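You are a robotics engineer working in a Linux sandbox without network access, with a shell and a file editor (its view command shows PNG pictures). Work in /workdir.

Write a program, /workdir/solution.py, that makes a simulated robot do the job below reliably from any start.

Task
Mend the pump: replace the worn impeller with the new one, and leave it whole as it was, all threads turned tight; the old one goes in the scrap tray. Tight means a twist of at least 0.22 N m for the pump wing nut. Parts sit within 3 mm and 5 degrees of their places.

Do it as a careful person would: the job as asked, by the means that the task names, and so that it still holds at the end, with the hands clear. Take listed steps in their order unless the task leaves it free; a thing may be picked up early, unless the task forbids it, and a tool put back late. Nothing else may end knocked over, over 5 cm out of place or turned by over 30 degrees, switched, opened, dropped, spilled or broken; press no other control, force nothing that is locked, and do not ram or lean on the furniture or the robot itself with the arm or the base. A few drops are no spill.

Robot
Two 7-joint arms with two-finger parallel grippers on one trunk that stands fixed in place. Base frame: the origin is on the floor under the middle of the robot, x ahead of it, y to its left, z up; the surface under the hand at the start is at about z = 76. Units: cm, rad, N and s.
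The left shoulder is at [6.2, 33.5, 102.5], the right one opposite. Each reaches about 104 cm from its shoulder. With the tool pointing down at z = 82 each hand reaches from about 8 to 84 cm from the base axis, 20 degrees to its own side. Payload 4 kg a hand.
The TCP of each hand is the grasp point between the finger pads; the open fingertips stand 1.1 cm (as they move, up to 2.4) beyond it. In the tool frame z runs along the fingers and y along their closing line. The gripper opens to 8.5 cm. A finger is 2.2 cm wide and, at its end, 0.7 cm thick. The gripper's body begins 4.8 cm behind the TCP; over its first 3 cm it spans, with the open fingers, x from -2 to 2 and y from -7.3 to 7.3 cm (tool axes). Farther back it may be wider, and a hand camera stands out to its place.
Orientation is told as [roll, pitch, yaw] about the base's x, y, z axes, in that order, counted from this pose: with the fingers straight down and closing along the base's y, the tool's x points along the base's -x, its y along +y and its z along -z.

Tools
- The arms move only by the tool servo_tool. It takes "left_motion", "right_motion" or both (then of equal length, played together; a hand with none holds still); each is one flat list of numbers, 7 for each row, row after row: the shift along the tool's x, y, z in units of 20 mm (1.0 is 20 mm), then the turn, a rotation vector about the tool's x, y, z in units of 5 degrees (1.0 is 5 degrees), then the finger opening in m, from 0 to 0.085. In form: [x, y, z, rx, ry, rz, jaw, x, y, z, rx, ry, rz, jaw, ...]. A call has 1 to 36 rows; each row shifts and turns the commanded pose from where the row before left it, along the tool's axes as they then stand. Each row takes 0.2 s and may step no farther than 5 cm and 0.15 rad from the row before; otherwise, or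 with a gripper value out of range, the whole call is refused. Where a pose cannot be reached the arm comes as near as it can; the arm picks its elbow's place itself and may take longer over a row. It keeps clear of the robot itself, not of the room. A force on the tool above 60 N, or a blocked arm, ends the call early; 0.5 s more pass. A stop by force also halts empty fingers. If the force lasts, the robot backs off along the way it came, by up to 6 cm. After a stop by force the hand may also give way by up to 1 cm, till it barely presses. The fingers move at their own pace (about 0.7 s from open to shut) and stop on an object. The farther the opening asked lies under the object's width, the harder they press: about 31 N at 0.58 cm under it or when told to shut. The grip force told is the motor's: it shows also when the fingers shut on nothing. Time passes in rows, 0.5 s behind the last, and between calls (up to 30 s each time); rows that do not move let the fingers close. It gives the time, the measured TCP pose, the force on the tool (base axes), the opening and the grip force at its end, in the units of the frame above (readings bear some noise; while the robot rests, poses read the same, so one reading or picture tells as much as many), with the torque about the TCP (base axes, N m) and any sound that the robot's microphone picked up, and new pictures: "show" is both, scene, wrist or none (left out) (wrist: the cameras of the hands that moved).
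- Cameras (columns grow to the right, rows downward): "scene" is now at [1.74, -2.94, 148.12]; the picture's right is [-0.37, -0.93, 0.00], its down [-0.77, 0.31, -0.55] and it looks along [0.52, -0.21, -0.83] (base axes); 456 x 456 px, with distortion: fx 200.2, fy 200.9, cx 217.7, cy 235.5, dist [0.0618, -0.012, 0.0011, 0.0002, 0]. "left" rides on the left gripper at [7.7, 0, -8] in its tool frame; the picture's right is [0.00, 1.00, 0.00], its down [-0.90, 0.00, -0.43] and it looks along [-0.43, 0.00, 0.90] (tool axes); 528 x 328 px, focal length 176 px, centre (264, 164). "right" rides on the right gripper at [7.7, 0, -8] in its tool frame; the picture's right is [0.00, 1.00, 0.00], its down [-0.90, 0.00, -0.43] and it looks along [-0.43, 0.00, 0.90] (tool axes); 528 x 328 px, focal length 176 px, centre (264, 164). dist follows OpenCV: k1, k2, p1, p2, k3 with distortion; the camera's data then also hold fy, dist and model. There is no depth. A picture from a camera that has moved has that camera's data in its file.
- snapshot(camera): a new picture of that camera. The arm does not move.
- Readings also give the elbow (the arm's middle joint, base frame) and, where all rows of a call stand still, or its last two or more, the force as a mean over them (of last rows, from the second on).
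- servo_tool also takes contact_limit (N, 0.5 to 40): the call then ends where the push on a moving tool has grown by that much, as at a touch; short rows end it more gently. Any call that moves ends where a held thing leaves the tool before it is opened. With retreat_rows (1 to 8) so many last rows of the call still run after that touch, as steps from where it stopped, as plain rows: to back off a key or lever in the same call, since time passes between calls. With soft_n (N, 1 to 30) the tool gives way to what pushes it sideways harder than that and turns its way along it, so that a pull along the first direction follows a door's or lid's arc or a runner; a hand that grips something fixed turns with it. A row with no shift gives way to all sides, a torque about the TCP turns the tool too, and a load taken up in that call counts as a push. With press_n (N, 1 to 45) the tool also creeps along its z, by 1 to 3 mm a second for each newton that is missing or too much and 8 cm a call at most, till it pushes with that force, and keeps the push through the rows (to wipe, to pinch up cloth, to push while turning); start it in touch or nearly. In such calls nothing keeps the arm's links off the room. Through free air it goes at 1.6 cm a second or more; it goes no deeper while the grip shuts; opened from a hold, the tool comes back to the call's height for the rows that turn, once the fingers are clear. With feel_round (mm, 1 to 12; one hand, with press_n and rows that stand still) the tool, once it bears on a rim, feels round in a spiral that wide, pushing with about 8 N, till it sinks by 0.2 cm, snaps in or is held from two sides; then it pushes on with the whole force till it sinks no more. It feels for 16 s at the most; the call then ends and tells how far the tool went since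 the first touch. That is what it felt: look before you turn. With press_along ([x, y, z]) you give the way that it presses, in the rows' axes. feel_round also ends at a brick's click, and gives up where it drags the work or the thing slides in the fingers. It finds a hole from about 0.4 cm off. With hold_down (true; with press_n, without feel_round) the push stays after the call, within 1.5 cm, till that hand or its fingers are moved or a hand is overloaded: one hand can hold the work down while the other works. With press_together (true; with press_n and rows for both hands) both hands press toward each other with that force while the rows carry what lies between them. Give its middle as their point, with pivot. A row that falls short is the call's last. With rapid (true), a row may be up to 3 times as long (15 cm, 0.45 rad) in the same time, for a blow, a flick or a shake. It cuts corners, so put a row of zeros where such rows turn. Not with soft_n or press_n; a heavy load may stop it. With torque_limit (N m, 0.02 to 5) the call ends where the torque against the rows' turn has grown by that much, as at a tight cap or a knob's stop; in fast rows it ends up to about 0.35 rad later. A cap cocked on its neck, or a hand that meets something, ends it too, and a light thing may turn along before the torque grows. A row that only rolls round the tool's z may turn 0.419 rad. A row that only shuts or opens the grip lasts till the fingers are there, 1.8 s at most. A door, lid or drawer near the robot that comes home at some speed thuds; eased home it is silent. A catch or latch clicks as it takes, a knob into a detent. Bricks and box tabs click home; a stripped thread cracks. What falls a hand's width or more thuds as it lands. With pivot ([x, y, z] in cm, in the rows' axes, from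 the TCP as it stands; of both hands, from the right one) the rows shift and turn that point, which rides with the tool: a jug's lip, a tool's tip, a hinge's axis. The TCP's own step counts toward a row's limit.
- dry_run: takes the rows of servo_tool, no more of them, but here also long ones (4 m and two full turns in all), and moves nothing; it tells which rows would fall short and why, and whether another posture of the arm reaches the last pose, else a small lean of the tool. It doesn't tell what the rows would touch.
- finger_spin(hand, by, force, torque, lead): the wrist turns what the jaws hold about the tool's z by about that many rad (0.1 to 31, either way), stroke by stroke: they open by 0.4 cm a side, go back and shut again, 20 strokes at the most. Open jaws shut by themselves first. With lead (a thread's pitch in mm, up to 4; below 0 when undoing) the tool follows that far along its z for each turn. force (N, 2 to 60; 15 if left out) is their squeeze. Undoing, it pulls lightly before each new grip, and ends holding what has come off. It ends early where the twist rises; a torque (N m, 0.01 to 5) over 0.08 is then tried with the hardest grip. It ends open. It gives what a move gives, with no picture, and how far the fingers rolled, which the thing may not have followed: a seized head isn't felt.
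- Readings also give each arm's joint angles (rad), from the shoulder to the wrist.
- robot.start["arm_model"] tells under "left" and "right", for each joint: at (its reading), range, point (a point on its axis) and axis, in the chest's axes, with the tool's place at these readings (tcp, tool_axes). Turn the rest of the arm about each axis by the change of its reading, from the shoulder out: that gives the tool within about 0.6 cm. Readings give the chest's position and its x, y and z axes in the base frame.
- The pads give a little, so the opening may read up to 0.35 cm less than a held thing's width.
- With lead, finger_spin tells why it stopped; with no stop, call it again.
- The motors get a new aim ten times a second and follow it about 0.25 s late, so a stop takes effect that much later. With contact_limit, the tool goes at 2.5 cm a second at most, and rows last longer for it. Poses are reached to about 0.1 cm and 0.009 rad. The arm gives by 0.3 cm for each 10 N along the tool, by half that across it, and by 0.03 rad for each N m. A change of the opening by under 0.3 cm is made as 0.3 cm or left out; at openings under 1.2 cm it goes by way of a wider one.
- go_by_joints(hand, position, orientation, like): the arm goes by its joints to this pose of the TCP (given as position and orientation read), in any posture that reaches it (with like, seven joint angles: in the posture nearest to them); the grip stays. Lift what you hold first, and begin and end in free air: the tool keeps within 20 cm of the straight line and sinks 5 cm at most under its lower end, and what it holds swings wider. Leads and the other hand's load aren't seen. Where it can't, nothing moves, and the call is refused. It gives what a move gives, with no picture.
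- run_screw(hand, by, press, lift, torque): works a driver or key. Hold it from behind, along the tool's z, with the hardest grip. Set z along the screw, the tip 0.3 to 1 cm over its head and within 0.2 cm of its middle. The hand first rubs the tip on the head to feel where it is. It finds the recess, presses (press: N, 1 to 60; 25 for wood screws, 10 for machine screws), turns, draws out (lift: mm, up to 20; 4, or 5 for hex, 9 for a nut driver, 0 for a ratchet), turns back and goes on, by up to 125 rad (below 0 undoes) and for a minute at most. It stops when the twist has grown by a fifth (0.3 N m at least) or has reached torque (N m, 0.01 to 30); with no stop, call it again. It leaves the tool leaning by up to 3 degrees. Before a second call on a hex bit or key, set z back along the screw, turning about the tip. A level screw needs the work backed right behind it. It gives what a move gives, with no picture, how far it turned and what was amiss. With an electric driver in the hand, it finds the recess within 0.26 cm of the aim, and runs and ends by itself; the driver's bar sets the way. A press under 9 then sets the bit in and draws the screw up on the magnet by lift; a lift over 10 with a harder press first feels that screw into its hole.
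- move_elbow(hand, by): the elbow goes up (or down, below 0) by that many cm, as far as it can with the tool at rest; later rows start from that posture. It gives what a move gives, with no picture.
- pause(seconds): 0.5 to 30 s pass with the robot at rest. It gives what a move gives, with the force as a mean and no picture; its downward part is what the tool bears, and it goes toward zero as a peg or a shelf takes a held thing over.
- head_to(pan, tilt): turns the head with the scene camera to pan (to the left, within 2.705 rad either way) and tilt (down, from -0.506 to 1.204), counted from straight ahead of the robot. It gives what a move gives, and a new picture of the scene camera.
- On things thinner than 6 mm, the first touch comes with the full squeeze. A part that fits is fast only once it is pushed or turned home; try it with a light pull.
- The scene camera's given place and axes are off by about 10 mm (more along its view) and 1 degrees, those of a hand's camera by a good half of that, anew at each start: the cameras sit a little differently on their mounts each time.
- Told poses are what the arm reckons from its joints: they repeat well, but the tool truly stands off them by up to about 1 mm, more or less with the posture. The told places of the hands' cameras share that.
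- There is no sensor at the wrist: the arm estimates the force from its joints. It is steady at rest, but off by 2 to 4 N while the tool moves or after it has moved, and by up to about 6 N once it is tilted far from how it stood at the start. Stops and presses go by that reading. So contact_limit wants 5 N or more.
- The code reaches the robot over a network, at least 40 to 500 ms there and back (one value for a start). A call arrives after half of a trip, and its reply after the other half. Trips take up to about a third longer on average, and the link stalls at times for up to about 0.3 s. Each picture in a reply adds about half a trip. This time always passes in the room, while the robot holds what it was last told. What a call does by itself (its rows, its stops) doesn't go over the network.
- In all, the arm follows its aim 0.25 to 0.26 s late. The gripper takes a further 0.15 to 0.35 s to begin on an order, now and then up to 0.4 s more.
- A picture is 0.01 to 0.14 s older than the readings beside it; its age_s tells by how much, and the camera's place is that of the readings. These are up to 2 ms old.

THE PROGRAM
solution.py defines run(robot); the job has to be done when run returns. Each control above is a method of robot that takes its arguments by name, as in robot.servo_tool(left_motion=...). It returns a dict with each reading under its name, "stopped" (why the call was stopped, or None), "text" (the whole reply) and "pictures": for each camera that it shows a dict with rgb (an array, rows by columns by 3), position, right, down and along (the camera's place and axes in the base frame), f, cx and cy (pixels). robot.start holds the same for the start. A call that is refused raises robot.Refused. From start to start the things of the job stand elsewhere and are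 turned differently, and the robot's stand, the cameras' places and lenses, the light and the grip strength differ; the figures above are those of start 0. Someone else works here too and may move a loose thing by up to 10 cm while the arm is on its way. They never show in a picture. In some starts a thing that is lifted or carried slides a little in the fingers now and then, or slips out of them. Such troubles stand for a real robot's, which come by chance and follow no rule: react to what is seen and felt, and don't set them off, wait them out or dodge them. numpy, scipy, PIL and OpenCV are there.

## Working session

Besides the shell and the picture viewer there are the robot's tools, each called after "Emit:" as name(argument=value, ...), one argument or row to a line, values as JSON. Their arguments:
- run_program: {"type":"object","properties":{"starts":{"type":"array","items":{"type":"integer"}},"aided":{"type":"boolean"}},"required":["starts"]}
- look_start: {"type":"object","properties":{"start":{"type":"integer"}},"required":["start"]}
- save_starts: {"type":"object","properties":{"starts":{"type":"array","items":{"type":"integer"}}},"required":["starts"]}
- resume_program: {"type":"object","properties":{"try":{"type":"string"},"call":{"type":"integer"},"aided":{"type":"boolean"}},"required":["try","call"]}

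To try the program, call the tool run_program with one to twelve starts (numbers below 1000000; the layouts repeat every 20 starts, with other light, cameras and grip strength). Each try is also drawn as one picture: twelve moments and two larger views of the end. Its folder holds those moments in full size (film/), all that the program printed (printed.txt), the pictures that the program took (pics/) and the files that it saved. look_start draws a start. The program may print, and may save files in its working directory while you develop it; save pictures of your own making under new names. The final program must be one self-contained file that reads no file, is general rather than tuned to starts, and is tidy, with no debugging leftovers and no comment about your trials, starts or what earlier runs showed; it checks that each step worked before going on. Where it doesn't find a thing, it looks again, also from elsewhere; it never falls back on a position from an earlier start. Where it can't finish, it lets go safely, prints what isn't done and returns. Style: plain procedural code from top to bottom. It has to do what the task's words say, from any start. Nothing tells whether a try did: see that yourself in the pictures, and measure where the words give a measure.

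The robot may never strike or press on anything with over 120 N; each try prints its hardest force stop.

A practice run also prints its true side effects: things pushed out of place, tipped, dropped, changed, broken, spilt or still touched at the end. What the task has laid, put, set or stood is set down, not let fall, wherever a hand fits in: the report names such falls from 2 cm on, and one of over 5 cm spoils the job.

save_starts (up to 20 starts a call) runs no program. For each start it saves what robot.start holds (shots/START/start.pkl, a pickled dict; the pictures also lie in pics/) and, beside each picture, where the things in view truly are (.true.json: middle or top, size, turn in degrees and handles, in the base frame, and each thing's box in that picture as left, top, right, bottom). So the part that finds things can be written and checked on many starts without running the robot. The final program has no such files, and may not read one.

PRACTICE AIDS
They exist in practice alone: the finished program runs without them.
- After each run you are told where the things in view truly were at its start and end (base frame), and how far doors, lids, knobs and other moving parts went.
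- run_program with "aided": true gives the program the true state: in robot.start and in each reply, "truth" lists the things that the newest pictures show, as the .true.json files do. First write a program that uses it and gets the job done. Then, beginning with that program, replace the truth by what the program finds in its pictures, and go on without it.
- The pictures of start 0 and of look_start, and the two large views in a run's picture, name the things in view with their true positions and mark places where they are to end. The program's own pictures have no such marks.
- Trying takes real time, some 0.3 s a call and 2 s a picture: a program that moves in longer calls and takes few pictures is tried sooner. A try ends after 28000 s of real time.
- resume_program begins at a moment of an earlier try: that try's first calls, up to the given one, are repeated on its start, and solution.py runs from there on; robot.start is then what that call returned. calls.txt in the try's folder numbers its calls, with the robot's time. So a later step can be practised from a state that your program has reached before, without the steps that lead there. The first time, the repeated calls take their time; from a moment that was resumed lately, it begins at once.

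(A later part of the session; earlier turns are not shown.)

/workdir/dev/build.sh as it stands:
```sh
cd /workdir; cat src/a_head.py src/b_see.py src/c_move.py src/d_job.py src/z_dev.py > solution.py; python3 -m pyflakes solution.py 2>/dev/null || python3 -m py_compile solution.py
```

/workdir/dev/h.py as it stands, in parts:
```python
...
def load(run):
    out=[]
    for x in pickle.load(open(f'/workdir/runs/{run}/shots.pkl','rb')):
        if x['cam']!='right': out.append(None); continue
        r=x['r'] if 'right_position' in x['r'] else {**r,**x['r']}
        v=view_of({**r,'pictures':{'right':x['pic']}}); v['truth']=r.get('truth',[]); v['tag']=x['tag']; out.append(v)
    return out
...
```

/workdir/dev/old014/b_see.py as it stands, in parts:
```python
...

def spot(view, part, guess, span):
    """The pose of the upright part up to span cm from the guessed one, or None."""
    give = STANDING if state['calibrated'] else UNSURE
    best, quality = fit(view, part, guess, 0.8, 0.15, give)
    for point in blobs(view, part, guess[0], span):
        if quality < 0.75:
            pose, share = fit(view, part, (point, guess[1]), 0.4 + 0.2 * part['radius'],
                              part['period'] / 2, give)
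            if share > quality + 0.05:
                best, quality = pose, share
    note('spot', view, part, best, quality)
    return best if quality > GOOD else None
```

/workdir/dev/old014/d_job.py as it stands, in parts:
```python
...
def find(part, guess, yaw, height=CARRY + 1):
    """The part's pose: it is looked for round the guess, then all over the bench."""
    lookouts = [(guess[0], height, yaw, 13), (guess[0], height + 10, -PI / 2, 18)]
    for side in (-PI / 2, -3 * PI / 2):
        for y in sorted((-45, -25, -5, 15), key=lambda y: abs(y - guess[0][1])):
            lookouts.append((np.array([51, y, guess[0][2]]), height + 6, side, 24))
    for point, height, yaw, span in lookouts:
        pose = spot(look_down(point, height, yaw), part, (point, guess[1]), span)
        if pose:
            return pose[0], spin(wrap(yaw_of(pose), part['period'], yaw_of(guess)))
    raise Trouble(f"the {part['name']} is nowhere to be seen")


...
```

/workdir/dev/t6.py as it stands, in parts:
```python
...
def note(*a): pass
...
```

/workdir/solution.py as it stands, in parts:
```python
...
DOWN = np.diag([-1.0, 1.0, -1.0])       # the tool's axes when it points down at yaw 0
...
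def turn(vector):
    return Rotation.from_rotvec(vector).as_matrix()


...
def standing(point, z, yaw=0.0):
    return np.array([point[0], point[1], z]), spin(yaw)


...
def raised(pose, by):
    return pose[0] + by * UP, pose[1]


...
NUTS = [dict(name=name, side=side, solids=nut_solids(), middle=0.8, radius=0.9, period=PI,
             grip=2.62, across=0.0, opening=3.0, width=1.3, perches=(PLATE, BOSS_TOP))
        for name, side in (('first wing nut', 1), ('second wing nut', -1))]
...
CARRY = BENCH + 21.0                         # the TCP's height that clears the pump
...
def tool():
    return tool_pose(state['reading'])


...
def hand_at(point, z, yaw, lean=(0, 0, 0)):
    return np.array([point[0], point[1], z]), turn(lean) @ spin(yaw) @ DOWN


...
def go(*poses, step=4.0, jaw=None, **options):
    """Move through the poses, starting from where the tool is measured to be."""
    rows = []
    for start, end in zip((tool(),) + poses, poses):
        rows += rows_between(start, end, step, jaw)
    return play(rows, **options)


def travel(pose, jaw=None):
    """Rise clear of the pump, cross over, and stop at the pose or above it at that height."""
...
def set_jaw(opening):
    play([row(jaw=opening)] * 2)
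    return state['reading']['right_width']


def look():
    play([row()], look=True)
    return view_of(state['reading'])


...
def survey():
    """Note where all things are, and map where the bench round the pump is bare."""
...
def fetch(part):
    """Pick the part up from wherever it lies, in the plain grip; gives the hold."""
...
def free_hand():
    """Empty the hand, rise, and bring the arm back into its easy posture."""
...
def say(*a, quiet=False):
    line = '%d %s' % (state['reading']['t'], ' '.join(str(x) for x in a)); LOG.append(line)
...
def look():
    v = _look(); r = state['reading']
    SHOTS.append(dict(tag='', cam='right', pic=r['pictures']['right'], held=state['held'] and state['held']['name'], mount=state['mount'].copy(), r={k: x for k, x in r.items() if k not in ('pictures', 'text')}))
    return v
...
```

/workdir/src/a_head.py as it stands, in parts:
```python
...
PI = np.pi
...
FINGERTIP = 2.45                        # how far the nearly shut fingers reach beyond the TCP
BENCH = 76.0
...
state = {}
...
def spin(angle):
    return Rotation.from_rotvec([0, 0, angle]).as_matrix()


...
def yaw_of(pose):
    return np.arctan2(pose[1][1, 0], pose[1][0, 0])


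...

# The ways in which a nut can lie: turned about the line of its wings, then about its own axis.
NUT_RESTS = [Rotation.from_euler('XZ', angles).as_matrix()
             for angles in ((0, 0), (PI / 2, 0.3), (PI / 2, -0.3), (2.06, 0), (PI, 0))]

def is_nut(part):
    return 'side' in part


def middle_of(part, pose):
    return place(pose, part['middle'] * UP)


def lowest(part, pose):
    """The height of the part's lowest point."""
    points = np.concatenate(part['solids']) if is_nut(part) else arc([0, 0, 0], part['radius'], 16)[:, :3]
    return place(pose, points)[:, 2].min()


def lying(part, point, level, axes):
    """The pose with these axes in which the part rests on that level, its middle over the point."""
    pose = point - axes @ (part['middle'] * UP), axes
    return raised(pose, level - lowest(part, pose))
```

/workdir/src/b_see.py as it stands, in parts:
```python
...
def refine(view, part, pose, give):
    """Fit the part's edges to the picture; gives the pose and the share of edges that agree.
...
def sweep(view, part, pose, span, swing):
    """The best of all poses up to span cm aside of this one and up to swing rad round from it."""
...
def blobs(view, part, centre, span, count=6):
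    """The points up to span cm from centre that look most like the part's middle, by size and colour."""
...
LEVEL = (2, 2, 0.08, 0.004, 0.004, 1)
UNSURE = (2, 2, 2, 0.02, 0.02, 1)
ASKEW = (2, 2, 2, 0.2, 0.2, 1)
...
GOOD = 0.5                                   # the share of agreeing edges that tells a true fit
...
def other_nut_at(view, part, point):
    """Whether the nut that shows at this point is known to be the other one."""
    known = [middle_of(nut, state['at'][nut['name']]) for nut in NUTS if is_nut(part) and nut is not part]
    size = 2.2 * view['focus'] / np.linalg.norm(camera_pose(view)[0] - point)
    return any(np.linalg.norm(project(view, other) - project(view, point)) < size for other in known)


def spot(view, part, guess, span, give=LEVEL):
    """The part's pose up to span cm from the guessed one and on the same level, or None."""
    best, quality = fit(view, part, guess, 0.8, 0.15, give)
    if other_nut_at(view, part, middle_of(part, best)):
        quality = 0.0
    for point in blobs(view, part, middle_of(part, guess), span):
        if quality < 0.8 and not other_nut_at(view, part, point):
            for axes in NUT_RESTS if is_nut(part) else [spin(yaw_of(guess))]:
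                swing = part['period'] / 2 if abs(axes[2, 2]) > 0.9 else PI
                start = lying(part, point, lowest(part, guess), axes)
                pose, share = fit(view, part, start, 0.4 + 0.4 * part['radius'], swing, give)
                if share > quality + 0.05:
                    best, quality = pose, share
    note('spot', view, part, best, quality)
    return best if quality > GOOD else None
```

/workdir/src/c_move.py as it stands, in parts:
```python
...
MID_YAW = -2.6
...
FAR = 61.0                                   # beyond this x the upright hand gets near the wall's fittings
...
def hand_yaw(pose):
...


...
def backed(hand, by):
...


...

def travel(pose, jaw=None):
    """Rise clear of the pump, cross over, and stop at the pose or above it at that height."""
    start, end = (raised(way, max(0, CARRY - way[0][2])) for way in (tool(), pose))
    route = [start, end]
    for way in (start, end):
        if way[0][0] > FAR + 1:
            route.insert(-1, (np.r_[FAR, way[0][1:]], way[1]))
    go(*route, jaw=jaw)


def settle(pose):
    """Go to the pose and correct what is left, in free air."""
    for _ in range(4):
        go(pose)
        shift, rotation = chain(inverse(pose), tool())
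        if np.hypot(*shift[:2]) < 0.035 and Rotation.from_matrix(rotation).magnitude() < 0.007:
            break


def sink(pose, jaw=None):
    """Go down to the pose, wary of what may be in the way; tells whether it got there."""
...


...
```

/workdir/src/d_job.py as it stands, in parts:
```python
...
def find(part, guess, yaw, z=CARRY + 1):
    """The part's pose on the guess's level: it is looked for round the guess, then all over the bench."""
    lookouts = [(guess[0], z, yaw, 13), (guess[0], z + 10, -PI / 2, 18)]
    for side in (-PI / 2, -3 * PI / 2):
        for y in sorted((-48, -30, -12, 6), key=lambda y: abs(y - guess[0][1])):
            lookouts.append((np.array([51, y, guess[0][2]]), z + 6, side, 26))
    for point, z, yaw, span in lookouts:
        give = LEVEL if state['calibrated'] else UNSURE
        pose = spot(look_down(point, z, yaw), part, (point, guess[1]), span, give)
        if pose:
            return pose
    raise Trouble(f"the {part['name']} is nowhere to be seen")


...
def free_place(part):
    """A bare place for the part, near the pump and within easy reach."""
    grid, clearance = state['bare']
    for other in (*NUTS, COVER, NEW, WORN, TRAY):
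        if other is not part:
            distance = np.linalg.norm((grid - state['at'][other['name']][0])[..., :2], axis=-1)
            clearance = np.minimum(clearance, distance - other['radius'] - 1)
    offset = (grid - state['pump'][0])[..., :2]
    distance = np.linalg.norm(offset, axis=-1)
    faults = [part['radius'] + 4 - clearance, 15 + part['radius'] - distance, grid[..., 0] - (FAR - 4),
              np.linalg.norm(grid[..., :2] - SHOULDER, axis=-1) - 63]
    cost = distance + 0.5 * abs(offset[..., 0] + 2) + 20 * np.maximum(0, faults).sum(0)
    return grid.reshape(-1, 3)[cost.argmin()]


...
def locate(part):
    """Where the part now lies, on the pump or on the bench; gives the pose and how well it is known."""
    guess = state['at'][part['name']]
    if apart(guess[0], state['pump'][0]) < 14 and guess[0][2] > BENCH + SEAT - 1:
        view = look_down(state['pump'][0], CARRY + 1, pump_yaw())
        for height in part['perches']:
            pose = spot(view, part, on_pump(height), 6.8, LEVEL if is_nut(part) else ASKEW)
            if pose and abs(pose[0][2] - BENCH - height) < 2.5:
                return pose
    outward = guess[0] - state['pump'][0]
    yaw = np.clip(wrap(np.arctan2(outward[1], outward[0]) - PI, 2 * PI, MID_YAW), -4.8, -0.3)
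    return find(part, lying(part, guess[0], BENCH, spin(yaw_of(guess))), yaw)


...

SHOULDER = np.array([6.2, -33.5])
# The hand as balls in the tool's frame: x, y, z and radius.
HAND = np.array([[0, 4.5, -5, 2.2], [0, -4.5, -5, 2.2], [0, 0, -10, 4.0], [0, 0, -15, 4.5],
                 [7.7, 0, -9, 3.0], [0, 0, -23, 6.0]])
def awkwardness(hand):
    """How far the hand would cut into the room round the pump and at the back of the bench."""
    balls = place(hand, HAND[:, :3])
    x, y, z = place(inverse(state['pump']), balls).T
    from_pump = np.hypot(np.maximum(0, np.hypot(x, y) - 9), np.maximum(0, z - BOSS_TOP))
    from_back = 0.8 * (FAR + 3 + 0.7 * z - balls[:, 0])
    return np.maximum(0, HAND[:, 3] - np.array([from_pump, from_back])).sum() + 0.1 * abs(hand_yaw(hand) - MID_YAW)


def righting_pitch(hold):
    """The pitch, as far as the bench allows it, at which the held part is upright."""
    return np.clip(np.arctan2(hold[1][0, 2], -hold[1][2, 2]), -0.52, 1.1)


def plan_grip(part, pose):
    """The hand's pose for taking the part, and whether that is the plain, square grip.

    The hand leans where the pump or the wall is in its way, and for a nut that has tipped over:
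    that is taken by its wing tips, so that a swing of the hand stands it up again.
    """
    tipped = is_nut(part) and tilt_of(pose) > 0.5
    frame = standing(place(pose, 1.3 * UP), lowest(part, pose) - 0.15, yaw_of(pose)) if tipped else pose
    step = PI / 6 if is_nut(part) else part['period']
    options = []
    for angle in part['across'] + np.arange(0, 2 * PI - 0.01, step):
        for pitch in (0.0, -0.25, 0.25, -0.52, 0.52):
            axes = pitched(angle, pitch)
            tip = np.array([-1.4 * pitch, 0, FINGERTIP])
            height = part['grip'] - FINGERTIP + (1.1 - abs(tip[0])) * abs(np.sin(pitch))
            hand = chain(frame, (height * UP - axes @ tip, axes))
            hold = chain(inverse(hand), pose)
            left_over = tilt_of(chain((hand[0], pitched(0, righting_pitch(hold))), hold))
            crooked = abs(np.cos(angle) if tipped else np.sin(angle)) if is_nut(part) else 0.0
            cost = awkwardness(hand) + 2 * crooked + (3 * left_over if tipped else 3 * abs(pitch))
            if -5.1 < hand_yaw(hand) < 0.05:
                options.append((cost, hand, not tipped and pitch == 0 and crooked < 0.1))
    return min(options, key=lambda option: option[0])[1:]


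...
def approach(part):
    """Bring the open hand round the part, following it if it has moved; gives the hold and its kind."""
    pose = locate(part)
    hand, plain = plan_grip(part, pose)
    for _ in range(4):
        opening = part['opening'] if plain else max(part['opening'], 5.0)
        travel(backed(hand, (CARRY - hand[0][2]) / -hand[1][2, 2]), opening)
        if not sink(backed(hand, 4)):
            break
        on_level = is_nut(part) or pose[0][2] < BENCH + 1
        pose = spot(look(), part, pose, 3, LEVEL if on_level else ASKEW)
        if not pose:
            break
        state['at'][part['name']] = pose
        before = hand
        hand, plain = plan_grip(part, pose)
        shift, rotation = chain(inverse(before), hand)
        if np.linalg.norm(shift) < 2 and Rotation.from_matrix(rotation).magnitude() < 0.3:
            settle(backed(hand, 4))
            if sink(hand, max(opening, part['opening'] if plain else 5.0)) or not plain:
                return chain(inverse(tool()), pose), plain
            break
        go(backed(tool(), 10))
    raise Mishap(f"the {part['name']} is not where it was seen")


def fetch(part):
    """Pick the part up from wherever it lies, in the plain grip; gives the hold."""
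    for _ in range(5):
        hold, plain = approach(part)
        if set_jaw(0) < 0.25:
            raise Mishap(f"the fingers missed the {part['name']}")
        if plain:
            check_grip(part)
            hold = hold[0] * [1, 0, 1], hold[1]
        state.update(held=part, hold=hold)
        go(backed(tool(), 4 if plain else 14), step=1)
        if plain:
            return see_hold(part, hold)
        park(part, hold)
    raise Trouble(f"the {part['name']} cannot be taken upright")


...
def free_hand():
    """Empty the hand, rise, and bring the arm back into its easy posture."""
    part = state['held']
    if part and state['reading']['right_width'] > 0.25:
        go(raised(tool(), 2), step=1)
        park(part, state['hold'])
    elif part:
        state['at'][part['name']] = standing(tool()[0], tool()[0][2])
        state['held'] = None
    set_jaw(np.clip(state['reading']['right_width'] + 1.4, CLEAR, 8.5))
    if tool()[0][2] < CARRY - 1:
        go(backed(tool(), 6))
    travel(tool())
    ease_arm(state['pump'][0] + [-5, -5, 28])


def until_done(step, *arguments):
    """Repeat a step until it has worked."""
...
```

```bash
cd /workdir; python3 - <<'E'
p='/workdir/src/b_see.py'; s=open(p).read()
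def rep(a,b):
    global s
    assert s.count(a)==1,(s.count(a),a); s=s.replace(a,b)
s=s[:s.index('def spot')]+'''def spot(view, part, guess, span):
    """The part's pose up to span cm from the guessed one and on about the same level, or None."""
    gives = [LEVEL] if state['calibrated'] else [UNSURE]
    if state['calibrated'] and 'grip' in part and not is_nut(part):
        gives.append(ASKEW)
    trials = [(guess, 0.8, 0.15)]
    for point in blobs(view, part, middle_of(part, guess), span):
        for axes in NUT_RESTS if is_nut(part) else [spin(yaw_of(guess))]:
            swing = part['period'] / 2 if abs(axes[2, 2]) > 0.9 else PI
            trials.append((lying(part, point, lowest(part, guess), axes), 0.4 + 0.4 * part['radius'], swing))
    best, quality = guess, 0.0
    for start, shift, swing in trials:
        if quality < 0.8 and not other_nut_at(view, part, middle_of(part, start)):
            start = sweep(view, part, start, shift, swing)
            for give in gives:
                pose, share = refine(view, part, start, give)
                share -= 0.05 if give is ASKEW else 0.0
                if share > quality + 0.05:
                    best, quality = pose, share
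    note('spot', view, part, best, quality)
    return best if quality > GOOD else None


'''
open(p,'w').write(s)
p='/workdir/src/d_job.py'; s=open(p).read()
rep("""        give = LEVEL if state['calibrated'] else UNSURE
""","")
rep("(point, guess[1]), span, give)","(point, guess[1]), span)")
rep("6.8, LEVEL if is_nut(part) else ASKEW)","STUD)")
rep("""        on_level = is_nut(part) or pose[0][2] < BENCH + 1
""","")
rep("pose, 3, LEVEL if on_level else ASKEW)","pose, 3)")
rep("; gives the pose and how well it is known.",".")
open(p,'w').write(s)
E
grep -n 'free after\|SLIP' runs/014_start0/log.txt; grep -n -A8 'held #14' runs/014_start0/log.txt | cut -c1-120; sed -n '60,68p' runs/014_start0/calls.txt | cut -c1-150; grep mount runs/014_start0/log.txt
```

```text
80:181 free after 12
132:331 free after 12
87:197    held #14 wing nut [50.78 -0.58 78.43] -179.9 1.0 q0.57
88-      c64 t201 [50.99, -0.63, 78.54] [-0.004, -0.01, -3.089] F[0 0 2] T-0.12 w1.29 q[ 0.3 -0.6 -1. ] stopped in row 1
89-      c65 t202 [50.99, -0.63, 78.54] [-0.004, -0.01, -3.089] F[0 1 1] T-0.11 w3.04 q[ 0.3 -0.6 -1. ]  
90-      c66 t203 [51.09, -0.65, 82.5] [-0.007, -0.016, -3.089] F[ 1  1 -2] T-0.04 w3.04 q[ 0.3 -0.7 -1. ]  
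91-      c67 t205 [50.98, -0.52, 97.04] [-0.007, -0.016, -3.089] F[1 1 1] T-0.14 w3.04 q[ 0.3 -0.7 -0.9]  
92-      c68 t212 [48.03, -22.49, 103.99] [0.002, -0.002, -1.571] F[1 0 1] T-0.1 w3.04 q[-0.1 -0.5  1.1]  
93-      c69 t216 [53.02, -17.49, 98.01] [0.0, -0.003, -3.14] F[1 0 1] T-0.16 w3.04 q[ 0.2 -0.2 -0.4]  
94-      c70 t217 [53.01, -17.49, 98.05] [-0.002, -0.002, -3.138] F[1 0 1] T-0.16 w3.04 q[ 0.2 -0.2 -0.4]  
95-217    spot #15 cover [ 53.01 -17.5   89.46] 90.3 0.1 q0.95
60 184.3 s servo_tool
61 188.6 s servo_tool
62 196.0 s servo_tool
63 197.0 s servo_tool
64 201.0 s servo_tool
65 202.6 s servo_tool
66 203.6 s servo_tool
67 205.6 s servo_tool
68 212.5 s go_by_joints
45 mount [ 0.12 -0.19  1.81 -0.    0.01 -0.  ] 0.152257362242416 7
```

```bash
cd /workdir; cat > dev/x.sh <<'E'
# usage: bash dev/x.sh dev/xN.py RUN  -> solution.py = program + experiment (defines trial()); state is taken from RUN's shots
cd /workdir; bash dev/build.sh
python3 - "$1" "$2" <<'P'
import sys,pickle
S=pickle.load(open(f'/workdir/runs/{sys.argv[2]}/shots.pkl','rb'))
py=[t for s in S for t in s['r'].get('truth',[]) if 'sump' in t['name'] and 'centre' in t][0]['centre'][1]
open('/workdir/solution.py','a').write(f'''
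def _run(robot):
    state.update(robot=robot, reading=robot.start, jaw=0, held=None, calibrated=True, at={{}}, strokes={{n['name']: 0 for n in NUTS}},
                 mount=np.array({[float(a) for a in S[-1]['mount']]}), pump=standing([53, {py}], BENCH, -PI/2))
    trial()
def truth(name):
    return [(t['centre'], t['yaw'], t['tilt']) for t in state['reading'].get('truth', []) if name in t['name'] and 'centre' in t]
'''+open(sys.argv[1]).read())
P
E
cat > dev/x1.py <<'E'
def trial():
    nut = NUTS[1]
    hold = (np.array([0, 0, 2.55]), DOWN)
    state['at'] = {}
    go(raised(tool(), -2.4)); set_jaw(3); go(raised(tool(), 4)); free_hand(); survey()
    state['at'][nut['name']] = standing([51, -0.6], BENCH)
    rng = np.random.default_rng(1)
    for k, (pitch, roll, h) in enumerate(((0.0, 1.0, 7), (1.0, 0.6, 8), (1.1, 0.0, 12), (0.7, -0.9, 15), (0.3, -1.1, 10), (1.1, -0.8, 20), (0.5, 0.5, 20))):
        try:
            free_hand()
            hold = fetch(nut)
            say('FETCHED', truth('nut'))
            yaw = -PI + rng.uniform(-.5, .5) + (roll / np.hypot(roll, pitch)) * 0
            axes = turn([0, -np.hypot(pitch, roll) * 0.85, 0]) @ spin(-PI + np.arctan2(roll, pitch)) @ DOWN
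            axes = spin(rng.uniform(-.2, .7)) @ axes
            hand = np.array([49, 2, BENCH + h + 3]), axes
            travel(hand); go(hand)
            state['held'] = None; set_jaw(4); 
            state['at'][nut['name']] = standing([50, 2], BENCH)
            travel(hand_at([49, 2], CARRY, -PI / 2)); look()
            say('DROPPED', k, truth('nut'))
        except (Mishap, Trouble) as e:
            say('EXC', repr(e))
    free_hand(); fetch(nut); say('FETCHED', truth('nut'))
E
bash dev/x.sh dev/x1.py 014_start0
```

```text
(no output)
```

Emit:
resume_program(
  try="014_start0",
  call=63,
  aided=true,
)

```text
start 0: the program ran to its end; ended at 490 s after 103 calls; force stops 0; side effects: none; picture: runs/015_start0/film.png
truly, at the start (base frame, cm): new impeller middle [39.8, -21.4, 77.4], turned -78.0 degrees; strainer cover middle [53.0, -17.5, 90.8], turned -90.0 degrees; pump wing nut middle [53.0, -10.7, 90.9], turned -90.0 degrees; pump wing nut middle [53.0, -24.3, 90.9], turned -90.0 degrees; scrap tray top [49.2, -40.5, 76.4], turned 88.0 degrees; plant label middle [74.2, 12.0, 122.8], turned -87.0 degrees; labels drawer middle [75.6, 9.2, 123.9], slid to 0.0 (shut 0.0, open 11.2); pump leaflet middle [73.9, 1.8, 89.3], turned -91.0 degrees; seed tin middle [73.3, 21.0, 123.4], turned -87.0 degrees; zinnia drawer middle [75.6, 9.2, 130.1], slid to 0.0 (shut 0.0, open 11.2); sunflower drawer middle [75.6, 19.7, 123.9], slid to 0.0 (shut 0.0, open 11.2); spare sump pump middle [54.3, -17.5, 83.4], turned -90.0 degrees; dill drawer middle [75.6, 9.2, 136.3], slid to -0.0 (shut 0.0, open 11.2); seed tin middle [73.3, 21.0, 135.8], turned -91.0 degrees; can press ram middle [78.8, -25.0, 121.1], slid to -0.0 (shut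 0.0, open 13.0); basil drawer middle [75.6, 19.7, 136.3], slid to -0.0 (shut 0.0, open 11.2)
truly, at the end (base frame, cm): new impeller middle [39.8, -21.4, 77.4], turned -78.0 degrees; strainer cover middle [53.0, -17.5, 90.8], turned -90.0 degrees; pump wing nut middle [52.7, -1.4, 76.6], turned 90.0 degrees; pump wing nut middle [53.0, -24.3, 90.9], turned -90.0 degrees; worn impeller middle [53.0, -17.5, 88.7], turned -90.0 degrees; scrap tray top [49.2, -40.5, 76.4], turned 88.0 degrees; pump leaflet middle [73.9, 1.8, 89.3], turned -91.0 degrees; spare sump pump middle [54.3, -17.5, 83.4], turned -90.0 degrees; plant label middle [74.2, 9.0, 122.8], turned -92.0 degrees; plant label middle [74.2, 12.0, 122.8], turned -87.0 degrees; labels drawer middle [75.6, 9.2, 123.9], slid to 0.0 (shut 0.0, open 11.2); seed tin middle [73.3, 21.0, 123.4], turned -87.0 degrees; seed tin middle [73.3, 10.5, 129.6], turned -90.0 degrees; seed tin middle [73.3, 31.5, 123.4], turned -91.0 degrees; sunflower drawer middle [75.6, 19.7, 123.9], slid to 0.0 (shut 0.0, open 11.2); zinnia drawer middle [75.6, 9.2, 130.1], slid to 0.0 (shut 0.0, open 11.2)
truly, parts that move: labels drawer slides from 0 (shut) to 112 (open) mm: 0 at the start, 0 to 0 on the way, 0 at the end; zinnia drawer slides from 0 (shut) to 112 (open) mm: 0 at the start, 0 to 0 on the way, 0 at the end; sunflower drawer slides from 0 (shut) to 112 (open) mm: 0 at the start, 0 to 0 on the way, 0 at the end; dill drawer slides from 0 (shut) to 112 (open) mm: -0 at the start, -0 to -0 on the way, -0 at the end; can press ram slides from 0 (shut) to 130 (open) mm: -0 at the start, -0 to -0 on the way, -0 at the end; basil drawer slides from 0 (shut) to 112 (open) mm: -0 at the start, -0 to -0 on the way, -0 at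 the end; can press lever turns from 0 (shut) to 130 (open) degrees: -0 at the start, -0 to -0 on the way, -0 at the end
^^^
  File "solution.py", line 820, in fetch
    hold, plain = approach(part)
                  ~~~~~~~~^^^^^^
  File "solution.py", line 798, in approach
    travel(backed(hand, (CARRY - hand[0][2]) / -hand[1][2, 2]), opening)
    ~~~~~~^^^^^^^^^^^^^^^^^^^^^^^^^^^^^^^^^^^^^^^^^^^^^^^^^^^^^^^^^^^^^^
  File "solution.py", line 529, in travel
    go(*route, jaw=jaw)
    ~~^^^^^^^^^^^^^^^^^
  File "solution.py", line 519, in go
    return play(rows, **options)
  File "solution.py", line 510, in play
    raise Mishap(stopped or 'a pose was out of reach')
<run_path>.Mishap: a pose was out of reach
```

```bash
cd /workdir; grep -v '^      c' runs/015_start0/log.txt | cut -c1-170 | grep -v '^  '; grep -B3 -m2 EXC runs/015_start0/log.txt | cut -c1-170
```

```text
216    spot #0 scrap tray [ 49.39 -40.37  76.  ] -91.8 0.0 q0.75
216    spot #0 new impeller [ 39.95 -21.48  75.99] -76.8 0.0 q0.92
229    spot #1 second wing nut [50.65 -0.55 75.99] -0.4 0.0 q0.88
241    spot #2 second wing nut [50.66 -0.56 76.  ] 0.1 0.0 q0.68
251    held #3 second wing nut [50.69 -0.59 80.04] 0.7 1.2 q0.62
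251 FETCHED [([50.6, -0.6, 80.9], -180.0, 0), ([53.0, -24.3, 90.9], -90.0, 0)]
265 DROPPED 0 [([51.2, -1.7, 76.6], 47.0, 118), ([53.0, -24.3, 90.9], -90.0, 0)]
275    spot #5 second wing nut [50.5  -1.4  76.68] 61.5 90.0 q0.67
288    spot #6 second wing nut [50.69 -1.14 76.99] 48.2 118.0 q0.75
293 EXC Mishap('a pose was out of reach')
307    spot #7 second wing nut [50.75 -1.02 76.99] 45.3 118.0 q0.81
312 EXC Mishap('a pose was out of reach')
323    spot #8 second wing nut [50.57 -1.17 76.68] 53.2 90.0 q0.72
336    spot #9 second wing nut [50.68 -1.12 76.99] 48.2 118.0 q0.74
341 EXC Mishap('a pose was out of reach')
355    spot #10 second wing nut [50.66 -1.16 76.99] 49.3 118.0 q0.74
368    spot #11 second wing nut [50.69 -1.1  76.98] 48.2 118.0 q0.72
374 EXC Mishap('a pose was out of reach')
388    spot #12 second wing nut [50.67 -1.12 76.99] 47.1 118.0 q0.74
392 EXC Mishap('a pose was out of reach')
404    spot #13 second wing nut [50.59 -1.1  76.68] 51.0 90.0 q0.75
417    spot #14 second wing nut [50.66 -1.09 76.97] 47.6 118.0 q0.71
422 EXC Mishap('a pose was out of reach')
435    spot #15 second wing nut [50.8  -1.01 76.99] 43.4 118.0 q0.71
448    spot #16 second wing nut [50.67 -1.14 76.96] 48.9 118.1 q0.77
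485    spot #17 second wing nut [51.84 -1.36 76.99] 90.7 118.0 q0.85
Traceback (most recent call last):
<run_path>.Mishap: a pose was out of reach
288    spot #6 second wing nut [50.69 -1.14 76.99] 48.2 118.0 q0.75
      c37 t290 [54.84, -3.89, 92.29] [-0.002, -0.248, 2.644] F[1 1 0] T-0.03 w5.04 q[ 0.4 -0.1 -0.9]  
      c38 t293 [58.55, -4.12, 96.88] [0.018, -0.412, 2.817] F[1 2 0] T-0.08 w5.04 q[ 0.3 -0.3 -0.8]  
293 EXC Mishap('a pose was out of reach')
--
      c43 t307 [50.62, -1.11, 97.89] [0.0, -0.004, -1.429] F[0 1 0] T-0.19 w6.44 q[ 0.4 -0.5  0.9]  
307    spot #7 second wing nut [50.75 -1.02 76.99] 45.3 118.0 q0.81
      c44 t312 [58.55, -3.97, 97.17] [-0.175, -0.358, -2.937] F[0 2 0] T-0.31 w5.04 q[ 0.4 -0.2 -0.3]  
312 EXC Mishap('a pose was out of reach')
```

```bash
cd /workdir; cat dev/kin.py | head -50; python3 - <<'E'
import pickle,numpy as np
np.set_printoptions(precision=2,suppress=True)
s=pickle.load(open('/workdir/shots/0/start.pkl','rb')); m=s['arm_model']['right']
print(m.keys() if isinstance(m,dict) else m)
for k,v in m.items(): print(k,v)
E
grep -c . runs/015_start0/log.txt
```

```text
import numpy as np,pickle
from scipy.spatial.transform import Rotation as Rot
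from scipy.optimize import least_squares
DOWN=np.diag([-1.,1,-1])
def rot(rpy): return Rot.from_euler('xyz', rpy).as_matrix() @ DOWN
def fk(s,h,q):
    m=s['arm_model'][h]; R=np.eye(3); t=np.zeros(3); pts=[]
    for p,a,q0,qq in zip(m['point'],m['axis'],m['at'],q):
        p=np.array(p);a=np.array(a)/np.linalg.norm(a)
        pts.append(R@p+t+s['chest position'])
        Rj=Rot.from_rotvec(a*(qq-q0)).as_matrix()
        t=t+R@(p-Rj@p); R=R@Rj
    return R@np.array(m['tcp'])+t+s['chest position'], R@np.array(m['tool_axes']).T, np.array(pts)
def ik(s,h,p,R,q0,w=0.05):
    rg=np.array(s['arm_model'][h]['range'])
    def f(q):
        pp,RR,_=fk(s,h,q)
        return np.r_[pp-p,30*Rot.from_matrix(RR@R.T).as_rotvec(),w*(q-q0)]
    r=least_squares(f,np.clip(q0,rg[:,0]+1e-3,rg[:,1]-1e-3),bounds=(rg[:,0],rg[:,1]))
    return r.x,np.linalg.norm(r.fun[:6])
if __name__=='__main__':
    for i in range(20):
        s=pickle.load(open(f'shots/{i}/start.pkl','rb'))
        print(i,s['right_joint angles'],s['right_elbow'],s['left_joint angles'],[ (p['f'],p['cx'],p['cy'],p.get('dist')) for c,p in s['pictures'].items() if c=='right'])
    s=pickle.load(open(f'shots/0/start.pkl','rb'))
    q0=np.array([-0.2,0.5,-0.6,1.2,0.3,1.5,0])
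    for p in [(53,-17.5,93),(53,-10.7,93),(45,0,79),(45,10,79),(55,5,79),(40,-21,80),(72,-30,82),(73,-28,100),(40,-45,80),(36,-30,100)]:
        q,e=ik(s,'right',np.array(p),rot([0,0,0]),q0); print(p,q.round(2),round(e,2),fk(s,'right',q)[2][3].round(0))
dict_keys(['at', 'range', 'point', 'axis', 'slides', 'tcp', 'tool_axes'])
at [1.85092, -0.49375, 1.0081, 1.4467, 0.44384, 1.93836, 2.40873]
range [[-3.05433, 3.05433], [-2.19911, 2.19911], [-3.05433, 3.05433], [0.03491, 2.53073], [-3.05433, 3.05433], [-2.04204, 2.04204], [-3.05433, 3.05433]]
point [[6.0, -33.0, -12.84], [6.52, -32.85, 0.0], [9.89, -42.26, 18.53], [12.19, -51.48, 37.31], [26.19, -38.11, 45.06], [33.53, -31.49, 48.87], [33.52, -31.47, 32.13]]
axis [[0.0, 0.0, 1.0], [-0.961, -0.2766, 0.0], [-0.1311, 0.4554, -0.8806], [-0.7186, 0.5682, 0.4008], [-0.6939, -0.6237, -0.3598], [-0.6686, 0.7436, 0.0003], [-0.0002, -0.0005, 1.0]]
slides [False, False, False, False, False, False, False]
tcp [33.52, -31.46, 17.92]
tool_axes [[-1.0, 0.0006, -0.0002], [0.0006, 1.0, 0.0005], [0.0002, 0.0005, -1.0]]
153
```

```bash
cd /workdir; python3 - <<'E'
def rep(a,b):
    global s
    assert s.count(a)==1,(s.count(a),a); s=s.replace(a,b)
p='/workdir/src/a_head.py'; s=open(p).read()
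a=s.index('# The ways in which a nut'); b=s.index('def is_nut')
s=s[:a]+'''# The ways in which a nut can lie: upright, on its side and on its wing tips.
NUT_RESTS = [turn([tilt, 0, 0]) for tilt in (0.0, 2.06, PI)]


'''+s[b:]
open(p,'w').write(s)
p='/workdir/src/c_move.py'; s=open(p).read()
a=s.index('def travel'); b=s.index('def settle')
s=s[:a]+'''def above(pose):
    """The pose clear of the pump over this one: upright, unless the wall's fittings forbid it."""
    if pose[0][2] >= CARRY or pose[0][0] > FAR + 1:
        return raised(pose, max(0, CARRY - pose[0][2]))
    return hand_at(pose[0], CARRY, hand_yaw(pose))


def travel(pose, jaw=None):
    """Rise clear of the pump, cross over, and stop at the pose or above it at that height."""
    route = [above(tool()), above(pose)]
    for point, axes in list(route):
        if point[0] > FAR + 1:
            route.insert(-1, (np.r_[FAR, point[1:]], axes))
    go(*route, jaw=jaw)


'''+s[b:]
open(p,'w').write(s)
p='/workdir/src/d_job.py'; s=open(p).read()
rep("SHOULDER = np.array([6.2, -33.5])","SHOULDER = np.array([6.2, -33.5, 102.5])")
rep("np.linalg.norm(grid[..., :2] - SHOULDER, axis=-1) - 63]","np.linalg.norm((grid - SHOULDER)[..., :2], axis=-1) - 63]")
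rep('''    """How far the hand would cut into the room round the pump and at the back of the bench."""''','''    """How far the hand would cut into the room round the pump or at the bench's back, or overreach."""''')
rep('''    return np.maximum(0, HAND[:, 3] - np.array([from_pump, from_back])).sum() + 0.1 * abs(hand_yaw(hand) - MID_YAW)
''','''    stretch = np.linalg.norm(backed(hand, 39)[0] - SHOULDER) - 71
    return (np.maximum(0, HAND[:, 3] - np.array([from_pump, from_back])).sum() + 2 * max(0, stretch)
            + 0.1 * abs(hand_yaw(hand) - MID_YAW))
''')
rep('''        travel(backed(hand, (CARRY - hand[0][2]) / -hand[1][2, 2]), opening)
        if not sink(backed(hand, 4)):
''','''        travel(backed(hand, 4 if plain else 8), opening)
        if not (plain or sink(backed(hand, 8))) or not sink(backed(hand, 4)):
''')
rep("go(backed(tool(), 4 if plain else 14), step=1)","go(backed(tool(), 4 if plain else 8), step=1)")
rep("go(backed(tool(), 10))","go(backed(tool(), 4))")
open(p,'w').write(s)
E
bash dev/x.sh dev/x1.py 014_start0
```

```text
(no output)
```

Emit:
resume_program(
  try="014_start0",
  call=63,
  aided=true,
)

```text
start 0: the program ran to its end; ended at 789 s after 234 calls; force stops 0; side effects: none; picture: runs/016_start0/film.png
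truly, at the start (base frame, cm): new impeller middle [39.8, -21.4, 77.4], turned -78.0 degrees; strainer cover middle [53.0, -17.5, 90.8], turned -90.0 degrees; pump wing nut middle [53.0, -10.7, 90.9], turned -90.0 degrees; pump wing nut middle [53.0, -24.3, 90.9], turned -90.0 degrees; scrap tray top [49.2, -40.5, 76.4], turned 88.0 degrees; plant label middle [74.2, 12.0, 122.8], turned -87.0 degrees; labels drawer middle [75.6, 9.2, 123.9], slid to 0.0 (shut 0.0, open 11.2); pump leaflet middle [73.9, 1.8, 89.3], turned -91.0 degrees; seed tin middle [73.3, 21.0, 123.4], turned -87.0 degrees; zinnia drawer middle [75.6, 9.2, 130.1], slid to 0.0 (shut 0.0, open 11.2); sunflower drawer middle [75.6, 19.7, 123.9], slid to 0.0 (shut 0.0, open 11.2); spare sump pump middle [54.3, -17.5, 83.4], turned -90.0 degrees; dill drawer middle [75.6, 9.2, 136.3], slid to -0.0 (shut 0.0, open 11.2); seed tin middle [73.3, 21.0, 135.8], turned -91.0 degrees; can press ram middle [78.8, -25.0, 121.1], slid to -0.0 (shut 0.0, open 13.0); basil drawer middle [75.6, 19.7, 136.3], slid to -0.0 (shut 0.0, open 11.2)
truly, at the end (base frame, cm): new impeller middle [39.8, -21.4, 77.4], turned -78.0 degrees; strainer cover middle [53.0, -17.5, 90.8], turned -90.0 degrees; pump wing nut middle [44.2, -1.3, 76.7], turned 57.0 degrees; pump wing nut middle [53.0, -24.3, 90.9], turned -90.0 degrees; spare sump pump middle [54.3, -17.5, 83.4], turned -90.0 degrees; pump leaflet middle [74.1, 1.8, 89.3], turned -91.0 degrees; seed tin middle [73.3, 31.5, 123.4], turned -91.0 degrees; marigold drawer middle [75.6, 30.2, 123.9], slid to 0.0 (shut 0.0, open 11.2); oily rag middle [58.0, 43.9, 76.7], its own corners [[45.7, 55.1, 76.5], [45.9, 34.3, 76.3], [69.6, 32.0, 76.3], [70.2, 55.7,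 76.5]], 85% lying open; seed tin middle [73.3, 21.0, 123.4], turned -87.0 degrees; scrap tray middle [49.2, -40.5, 77.1], turned 88.0 degrees; seed tin middle [73.3, 21.0, 129.6], turned -88.0 degrees; sunflower drawer middle [75.6, 19.7, 123.9], slid to 0.0 (shut 0.0, open 11.2)
truly, parts that move: labels drawer slides from 0 (shut) to 112 (open) mm: 0 at the start, 0 to 0 on the way, 0 at the end; zinnia drawer slides from 0 (shut) to 112 (open) mm: 0 at the start, 0 to 0 on the way, 0 at the end; sunflower drawer slides from 0 (shut) to 112 (open) mm: 0 at the start, 0 to 0 on the way, 0 at the end; dill drawer slides from 0 (shut) to 112 (open) mm: -0 at the start, -0 to -0 on the way, -0 at the end; can press ram slides from 0 (shut) to 130 (open) mm: -0 at the start, -0 to -0 on the way, -0 at the end; basil drawer slides from 0 (shut) to 112 (open) mm: -0 at the start, -0 to -0 on the way, -0 at the end; marigold drawer slides from 0 (shut) to 112 (open) mm: 0 at the start, 0 to 0 on the way, 0 at the end
Traceback (most recent call last):
  File "solution.py", line 1168, in run
    try: _run(Spy(robot))
         ~~~~^^^^^^^^^^^^
  File "solution.py", line 1175, in _run
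    trial()
    ~~~~~^^
  File "solution.py", line 1201, in trial
    free_hand(); fetch(nut); say('FETCHED', truth('nut'))
                 ~~~~~^^^^^
  File "solution.py", line 827, in fetch
    hold, plain = approach(part)
                  ~~~~~~~~^^^^^^
  File "solution.py", line 821, in approach
    raise Mishap(f"the {part['name']} is not where it was seen")
<run_path>.Mishap: the second wing nut is not where it was seen
```

```bash
cd /workdir; grep -v '^      c' runs/016_start0/log.txt | cut -c1-170 | grep -v '^  '; grep -B3 -m2 EXC runs/016_start0/log.txt | cut -c1-170
```

```text
216    spot #0 scrap tray [ 49.38 -40.62  76.  ] -91.9 0.0 q0.75
216    spot #0 new impeller [ 39.94 -21.46  76.  ] -76.6 0.0 q0.93
228    spot #1 second wing nut [50.68 -0.66 76.  ] 0.7 0.0 q0.98
239    spot #2 second wing nut [50.7  -0.66 76.  ] -0.1 0.0 q0.70
250    held #3 second wing nut [50.78 -0.69 80.03] -0.0 0.3 q0.65
250 FETCHED [([50.7, -0.7, 80.9], 180.0, 0), ([53.0, -24.3, 90.9], -90.0, 0)]
266 DROPPED 0 [([55.2, 7.2, 76.6], -30.0, 118), ([53.0, -24.3, 90.9], -90.0, 0)]
276    spot #5 second wing nut [54.71  6.55 76.99] 150.0 118.0 q0.85
288    spot #6 second wing nut [54.84  6.55 77.  ] 150.9 118.0 q0.77
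325    spot #7 second wing nut [51.94 -1.44 76.99] 90.3 118.0 q0.71
338    spot #8 second wing nut [52.   -1.45 76.97] 89.9 118.0 q0.69
373    spot #9 second wing nut [50.62 -1.37 76.  ] 89.8 0.0 q1.00
383    spot #10 second wing nut [50.62 -1.36 76.  ] 90.5 0.0 q0.92
391    held #11 second wing nut [50.58 -1.31 80.08] 90.8 0.8 q0.70
391 FETCHED [([50.6, -1.4, 81.0], -89.0, 0), ([53.0, -24.3, 90.9], -90.0, 0)]
403 DROPPED 1 [([54.5, 8.4, 76.9], 77.0, 0), ([53.0, -24.3, 90.9], -90.0, 0)]
414    spot #13 second wing nut [54.44  8.42 76.  ] 78.0 0.0 q0.80
424    spot #14 second wing nut [54.48  8.43 75.99] 76.2 0.0 q0.92
435    held #15 second wing nut [54.49  8.52 80.06] 77.1 0.7 q0.72
435 FETCHED [([54.5, 8.4, 80.9], 77.0, 0), ([53.0, -24.3, 90.9], -90.0, 0)]
451 DROPPED 2 [([61.5, 1.5, 76.7], -67.0, 90), ([53.0, -24.3, 90.9], -90.0, 0)]
462    spot #17 second wing nut [60.82  1.25 77.  ] 113.4 118.0 q0.82
474    spot #18 second wing nut [60.66  1.23 77.01] 111.9 118.0 q0.66
510    spot #19 second wing nut [51.28 -1.44 76.  ] 91.2 0.0 q0.90
519    spot #20 second wing nut [51.29 -1.44 75.99] 92.2 0.0 q0.80
527    held #21 second wing nut [51.27 -1.29 80.05] 91.2 0.8 q0.78
527 FETCHED [([51.3, -1.4, 80.9], -88.0, 0), ([53.0, -24.3, 90.9], -90.0, 0)]
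548 EXC Mishap('a pose was out of reach')
565    spot #22 second wing nut [60.7  -2.93 76.99] 46.1 118.0 q0.79
579    spot #23 second wing nut [60.75 -3.03 77.  ] 43.5 118.1 q0.70
617    spot #24 second wing nut [51.78 -1.58 76.99] 100.3 118.0 q0.78
629    spot #25 second wing nut [51.72 -1.44 76.99] 94.1 118.1 q0.77
636 EXC Mishap('the fingers missed the second wing nut')
650    spot #26 second wing nut [51.42 -1.48 76.99] 94.8 118.0 q0.71
663    spot #27 second wing nut [52.54 -1.34 77.81] -85.7 179.8 q0.75
698    spot #28 second wing nut [51.86 -1.47 76.  ] -89.7 0.0 q0.85
708    spot #29 second wing nut [51.84 -1.45 75.99] -89.0 0.0 q0.80
719    held #30 second wing nut [51.78 -1.45 80.04] -90.0 0.5 q0.78
719 FETCHED [([51.8, -1.5, 80.9], -90.0, 0), ([53.0, -24.3, 90.9], -90.0, 0)]
735 DROPPED 5 [([43.7, -1.0, 76.6], 56.0, 118), ([53.0, -24.3, 90.9], -90.0, 0)]
744    spot #32 second wing nut [44.45 -1.4  77.  ] -121.4 118.0 q0.68
756    spot #33 second wing nut [44.29 -1.35 77.  ] -122.7 118.0 q0.83
764 EXC Mishap('the fingers missed the second wing nut')
777    spot #34 second wing nut [44.96 -1.67 76.99] -123.3 118.0 q0.93
788    spot #35 second wing nut [44.91 -1.68 76.96] -120.2 118.0 q0.40
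Traceback (most recent call last):
<run_path>.Mishap: the second wing nut is not where it was seen
      c137 t536 [49.0, 1.87, 93.89] [-0.859, 0.53, 2.143] F[3 2 1] T-0.02 w1.31 q[ 1.7  1.  -0.9]  
      c138 t538 [48.99, 1.92, 93.9] [-0.859, 0.529, 2.145] F[3 2 1] T-0.02 w4.05 q[ 1.7  1.  -0.9]  ['heard: thud']
      c139 t548 [48.9, 1.93, 97.02] [0.003, 0.002, -1.752] F[2 2 0] T-0.19 w4.05 q[ 0.2 -2.   3.1]  
548 EXC Mishap('a pose was out of reach')
--
      c168 t632 [54.09, -1.24, 82.55] [0.0, -0.255, -3.068] F[2 0 0] T-0.15 w4.83 q[ 0.6  0.3 -0.3]  
      c169 t635 [53.13, -1.38, 78.63] [0.004, -0.248, -3.07] F[1 2 0] T-0.02 w4.83 q[ 0.6  0.3 -0.3]  
      c170 t636 [53.43, -1.27, 79.47] [-0.002, -0.234, -3.068] F[ 2  1 10] T-0.2 w0.0 q[ 0.6  0.3 -0.3]  
636 EXC Mishap('the fingers missed the second wing nut')
```

```bash
cd /workdir; python3 - <<'E'
L=open('runs/016_start0/log.txt').read().split('\n')
import re
prev=None
for i,l in enumerate(L):
    m=re.search(r' w([\d.]+) ',l)
    if m:
        w=float(m.group(1))
        if prev and prev>4.3 and w<4 and float(re.search(r', ([\d.]+)\]',l).group(1))<81:
            print(L[i-1][6:110]); print(l[6:110]); 
            for k in range(1,7):
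                if ' w' in L[i+k] and k in (1,4,5): print('      ',L[i+k][6:125])
            print()
        prev=w
E
```

```text
c43 t296 [55.39, 7.53, 78.43] [0.0, 0.002, -2.077] F[1 1 0] T-0.09 w5.04 q[ 0.6 -0.3  0.2]  
c44 t297 [55.43, 7.54, 78.48] [0.0, 0.002, -2.077] F[1 1 0] T-0.08 w3.47 q[ 0.6 -0.3  0.2]  
       c45 t300 [55.39, 7.5, 86.53] [0.002, 0.004, -2.077] F[1 2 0] T-0.26 w3.47 q[ 0.6 -0.3  0.2]  
       c48 t315 [50.29, -1.52, 78.23] [-0.011, 1.107, 3.13] F[3 2 2] T-0.12 w3.47 q[ 1.8  1.  -1.1] stopped in row 13 (right h
       c49 t317 [50.29, -1.51, 78.24] [-0.011, 1.107, 3.127] F[3 2 2] T-0.1 w4.83 q[ 1.8  1.  -1.1]  

c61 t346 [53.33, -1.39, 78.59] [-0.003, -0.248, -3.14] F[2 1 1] T-0.16 w4.83 q[ 0.6  0.3 -0.3]  
c62 t348 [53.39, -1.39, 78.61] [-0.005, -0.248, -3.14] F[2 1 1] T-0.19 w3.47 q[ 0.6  0.3 -0.3]  
       c63 t350 [55.38, -1.44, 86.36] [-0.003, -0.248, -3.14] F[ 2  2 -1] T-0.17 w3.47 q[ 0.6  0.3 -0.4]  
       c66 t363 [49.75, -1.44, 78.2] [-0.002, 1.101, 3.14] F[1 3 4] T-0.25 w3.47 q[ 1.8  1.  -1.1] stopped in row 13 (right ha
       c67 t365 [49.75, -1.44, 78.2] [-0.002, 1.101, 3.14] F[2 3 3] T-0.29 w4.83 q[ 1.8  1.  -1.1]  

c118 t481 [61.67, 1.69, 78.41] [-0.003, 0.0, -2.76] F[1 2 2] T-0.25 w5.04 q[ 0.5 -0.2 -0.3]  
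c119 t483 [61.74, 1.68, 78.47] [-0.003, 0.0, -2.76] F[2 2 2] T-0.3 w3.47 q[ 0.5 -0.2 -0.3]  
       c120 t486 [61.69, 1.68, 86.52] [-0.003, 0.002, -2.76] F[ 2  1 -1] T-0.12 w3.47 q[ 0.5 -0.2 -0.2]  
       c123 t500 [50.38, -1.42, 78.26] [0.003, 1.096, -3.14] F[3 2 4] T-0.21 w3.47 q[ 1.8  1.  -1.2] stopped in row 13 (right 
       c124 t502 [50.38, -1.42, 78.26] [0.003, 1.096, -3.14] F[3 2 3] T-0.21 w4.92 q[ 1.8  1.  -1.2]  

c153 t587 [61.38, -3.73, 78.56] [0.0, -0.005, 2.334] F[0 1 3] T-0.14 w5.04 q[ 0.5  0.1 -1.3]  
c154 t590 [61.52, -3.86, 78.46] [0.005, -0.004, 2.335] F[2 2 1] T-0.12 w3.47 q[ 0.5  0.1 -1.3]  
       c155 t592 [61.54, -3.86, 86.49] [0.005, -0.004, 2.335] F[3 2 0] T-0.14 w3.47 q[ 0.5  0.1 -1.3]  
       c158 t607 [50.07, -1.46, 78.16] [-0.009, 1.096, 3.133] F[2 1 2] T0.11 w3.47 q[ 1.8  1.  -1.1] stopped in row 12 (right 
       c159 t609 [50.01, -1.42, 78.17] [-0.009, 1.096, 3.133] F[2 0 2] T0.12 w4.83 q[ 1.8  1.  -1.1]  

c169 t635 [53.13, -1.38, 78.63] [0.004, -0.248, -3.07] F[1 2 0] T-0.02 w4.83 q[ 0.6  0.3 -0.3]  
c170 t636 [53.43, -1.27, 79.47] [-0.002, -0.234, -3.068] F[ 2  1 10] T-0.2 w0.0 q[ 0.6  0.3 -0.3]  
       C Mishap('the fingers missed the second wing nut')
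       c173 t642 [54.55, -1.31, 96.98] [-0.006, 0.0, -3.068] F[2 1 1] T-0.2 w4.44 q[ 0.7  0.3 -0.4]  
       c174 t647 [47.99, -22.53, 104.04] [0.0, 0.0, -1.574] F[1 0 1] T-0.11 w4.44 q[-0.1 -0.5  1.2]  

c185 t670 [52.68, -1.32, 78.6] [0.002, -0.255, -3.065] F[ 0  1 -1] T-0.11 w4.99 q[ 0.5 -0.2 -0.5]  
c186 t673 [52.74, -1.34, 78.68] [0.0, -0.253, -3.07] F[ 0  1 -1] T-0.19 w3.47 q[ 0.5 -0.2 -0.5]  
       c187 t675 [54.76, -1.15, 86.45] [0.0, -0.253, -3.07] F[ 0  0 -1] T-0.24 w3.47 q[ 0.5 -0.2 -0.5]  
       c190 t689 [50.23, -1.52, 78.09] [-0.014, 1.101, 3.126] F[2 3 3] T-0.26 w3.47 q[ 1.8  1.  -1.2] stopped in row 13 (right
       c191 t691 [50.23, -1.52, 78.09] [-0.014, 1.101, 3.126] F[2 3 3] T-0.26 w4.83 q[ 1.8  1.  -1.2]  

c223 t762 [42.78, -0.44, 78.72] [-0.001, -0.518, -0.573] F[2 0 2] T-0.22 w5.04 q[ 0.8 -0.4  0.7]  
c224 t764 [42.8, -0.29, 79.1] [0.009, -0.522, -0.58] F[ 1 -1  8] T-0.03 w0.0 q[ 0.8 -0.4  0.7]  
       C Mishap('the fingers missed the second wing nut')
       c227 t770 [40.24, 1.17, 97.03] [0.004, 0.0, -0.571] F[ 1  1 -1] T-0.14 w4.39 q[ 0.3 -0.7  1.4]  
       c228 t772 [47.97, -22.55, 104.04] [0.0, 0.006, -1.574] F[2 1 0] T-0.13 w4.39 q[-0.1 -0.5  1.2]  
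```

```bash
cd /workdir; python3 - <<'E'
def rep(a,b):
    global s
    assert s.count(a)==1,(s.count(a),a); s=s.replace(a,b)
p='/workdir/src/d_job.py'; s=open(p).read()
rep("-0.52, 1.1)","-0.52, 1.2)")
rep("lowest(part, pose) - 0.15,","lowest(part, pose) - 0.33,")
rep("tip = np.array([-1.4 * pitch, 0, FINGERTIP])","tip = np.array([-0.8 * np.tanh(4 * pitch), 0, FINGERTIP])")
rep("(3 * left_over if tipped else 3 * abs(pitch))","3 * abs(pitch) + (9 * max(0.6, left_over) if tipped else 0)")
rep("""    if tool()[0][2] < CARRY - 1:
        go(backed(tool(), 6))
    travel(tool())
""","""    x, y, z = tool()[0]
    if z < CARRY - 1 or x > FAR + 1:
        go(backed(tool(), 6))
        travel(hand_at([min(x, FAR), y], CARRY, hand_yaw(tool())))
""")
open(p,'w').write(s)
E
bash dev/build.sh
```

```text
(no output)
```

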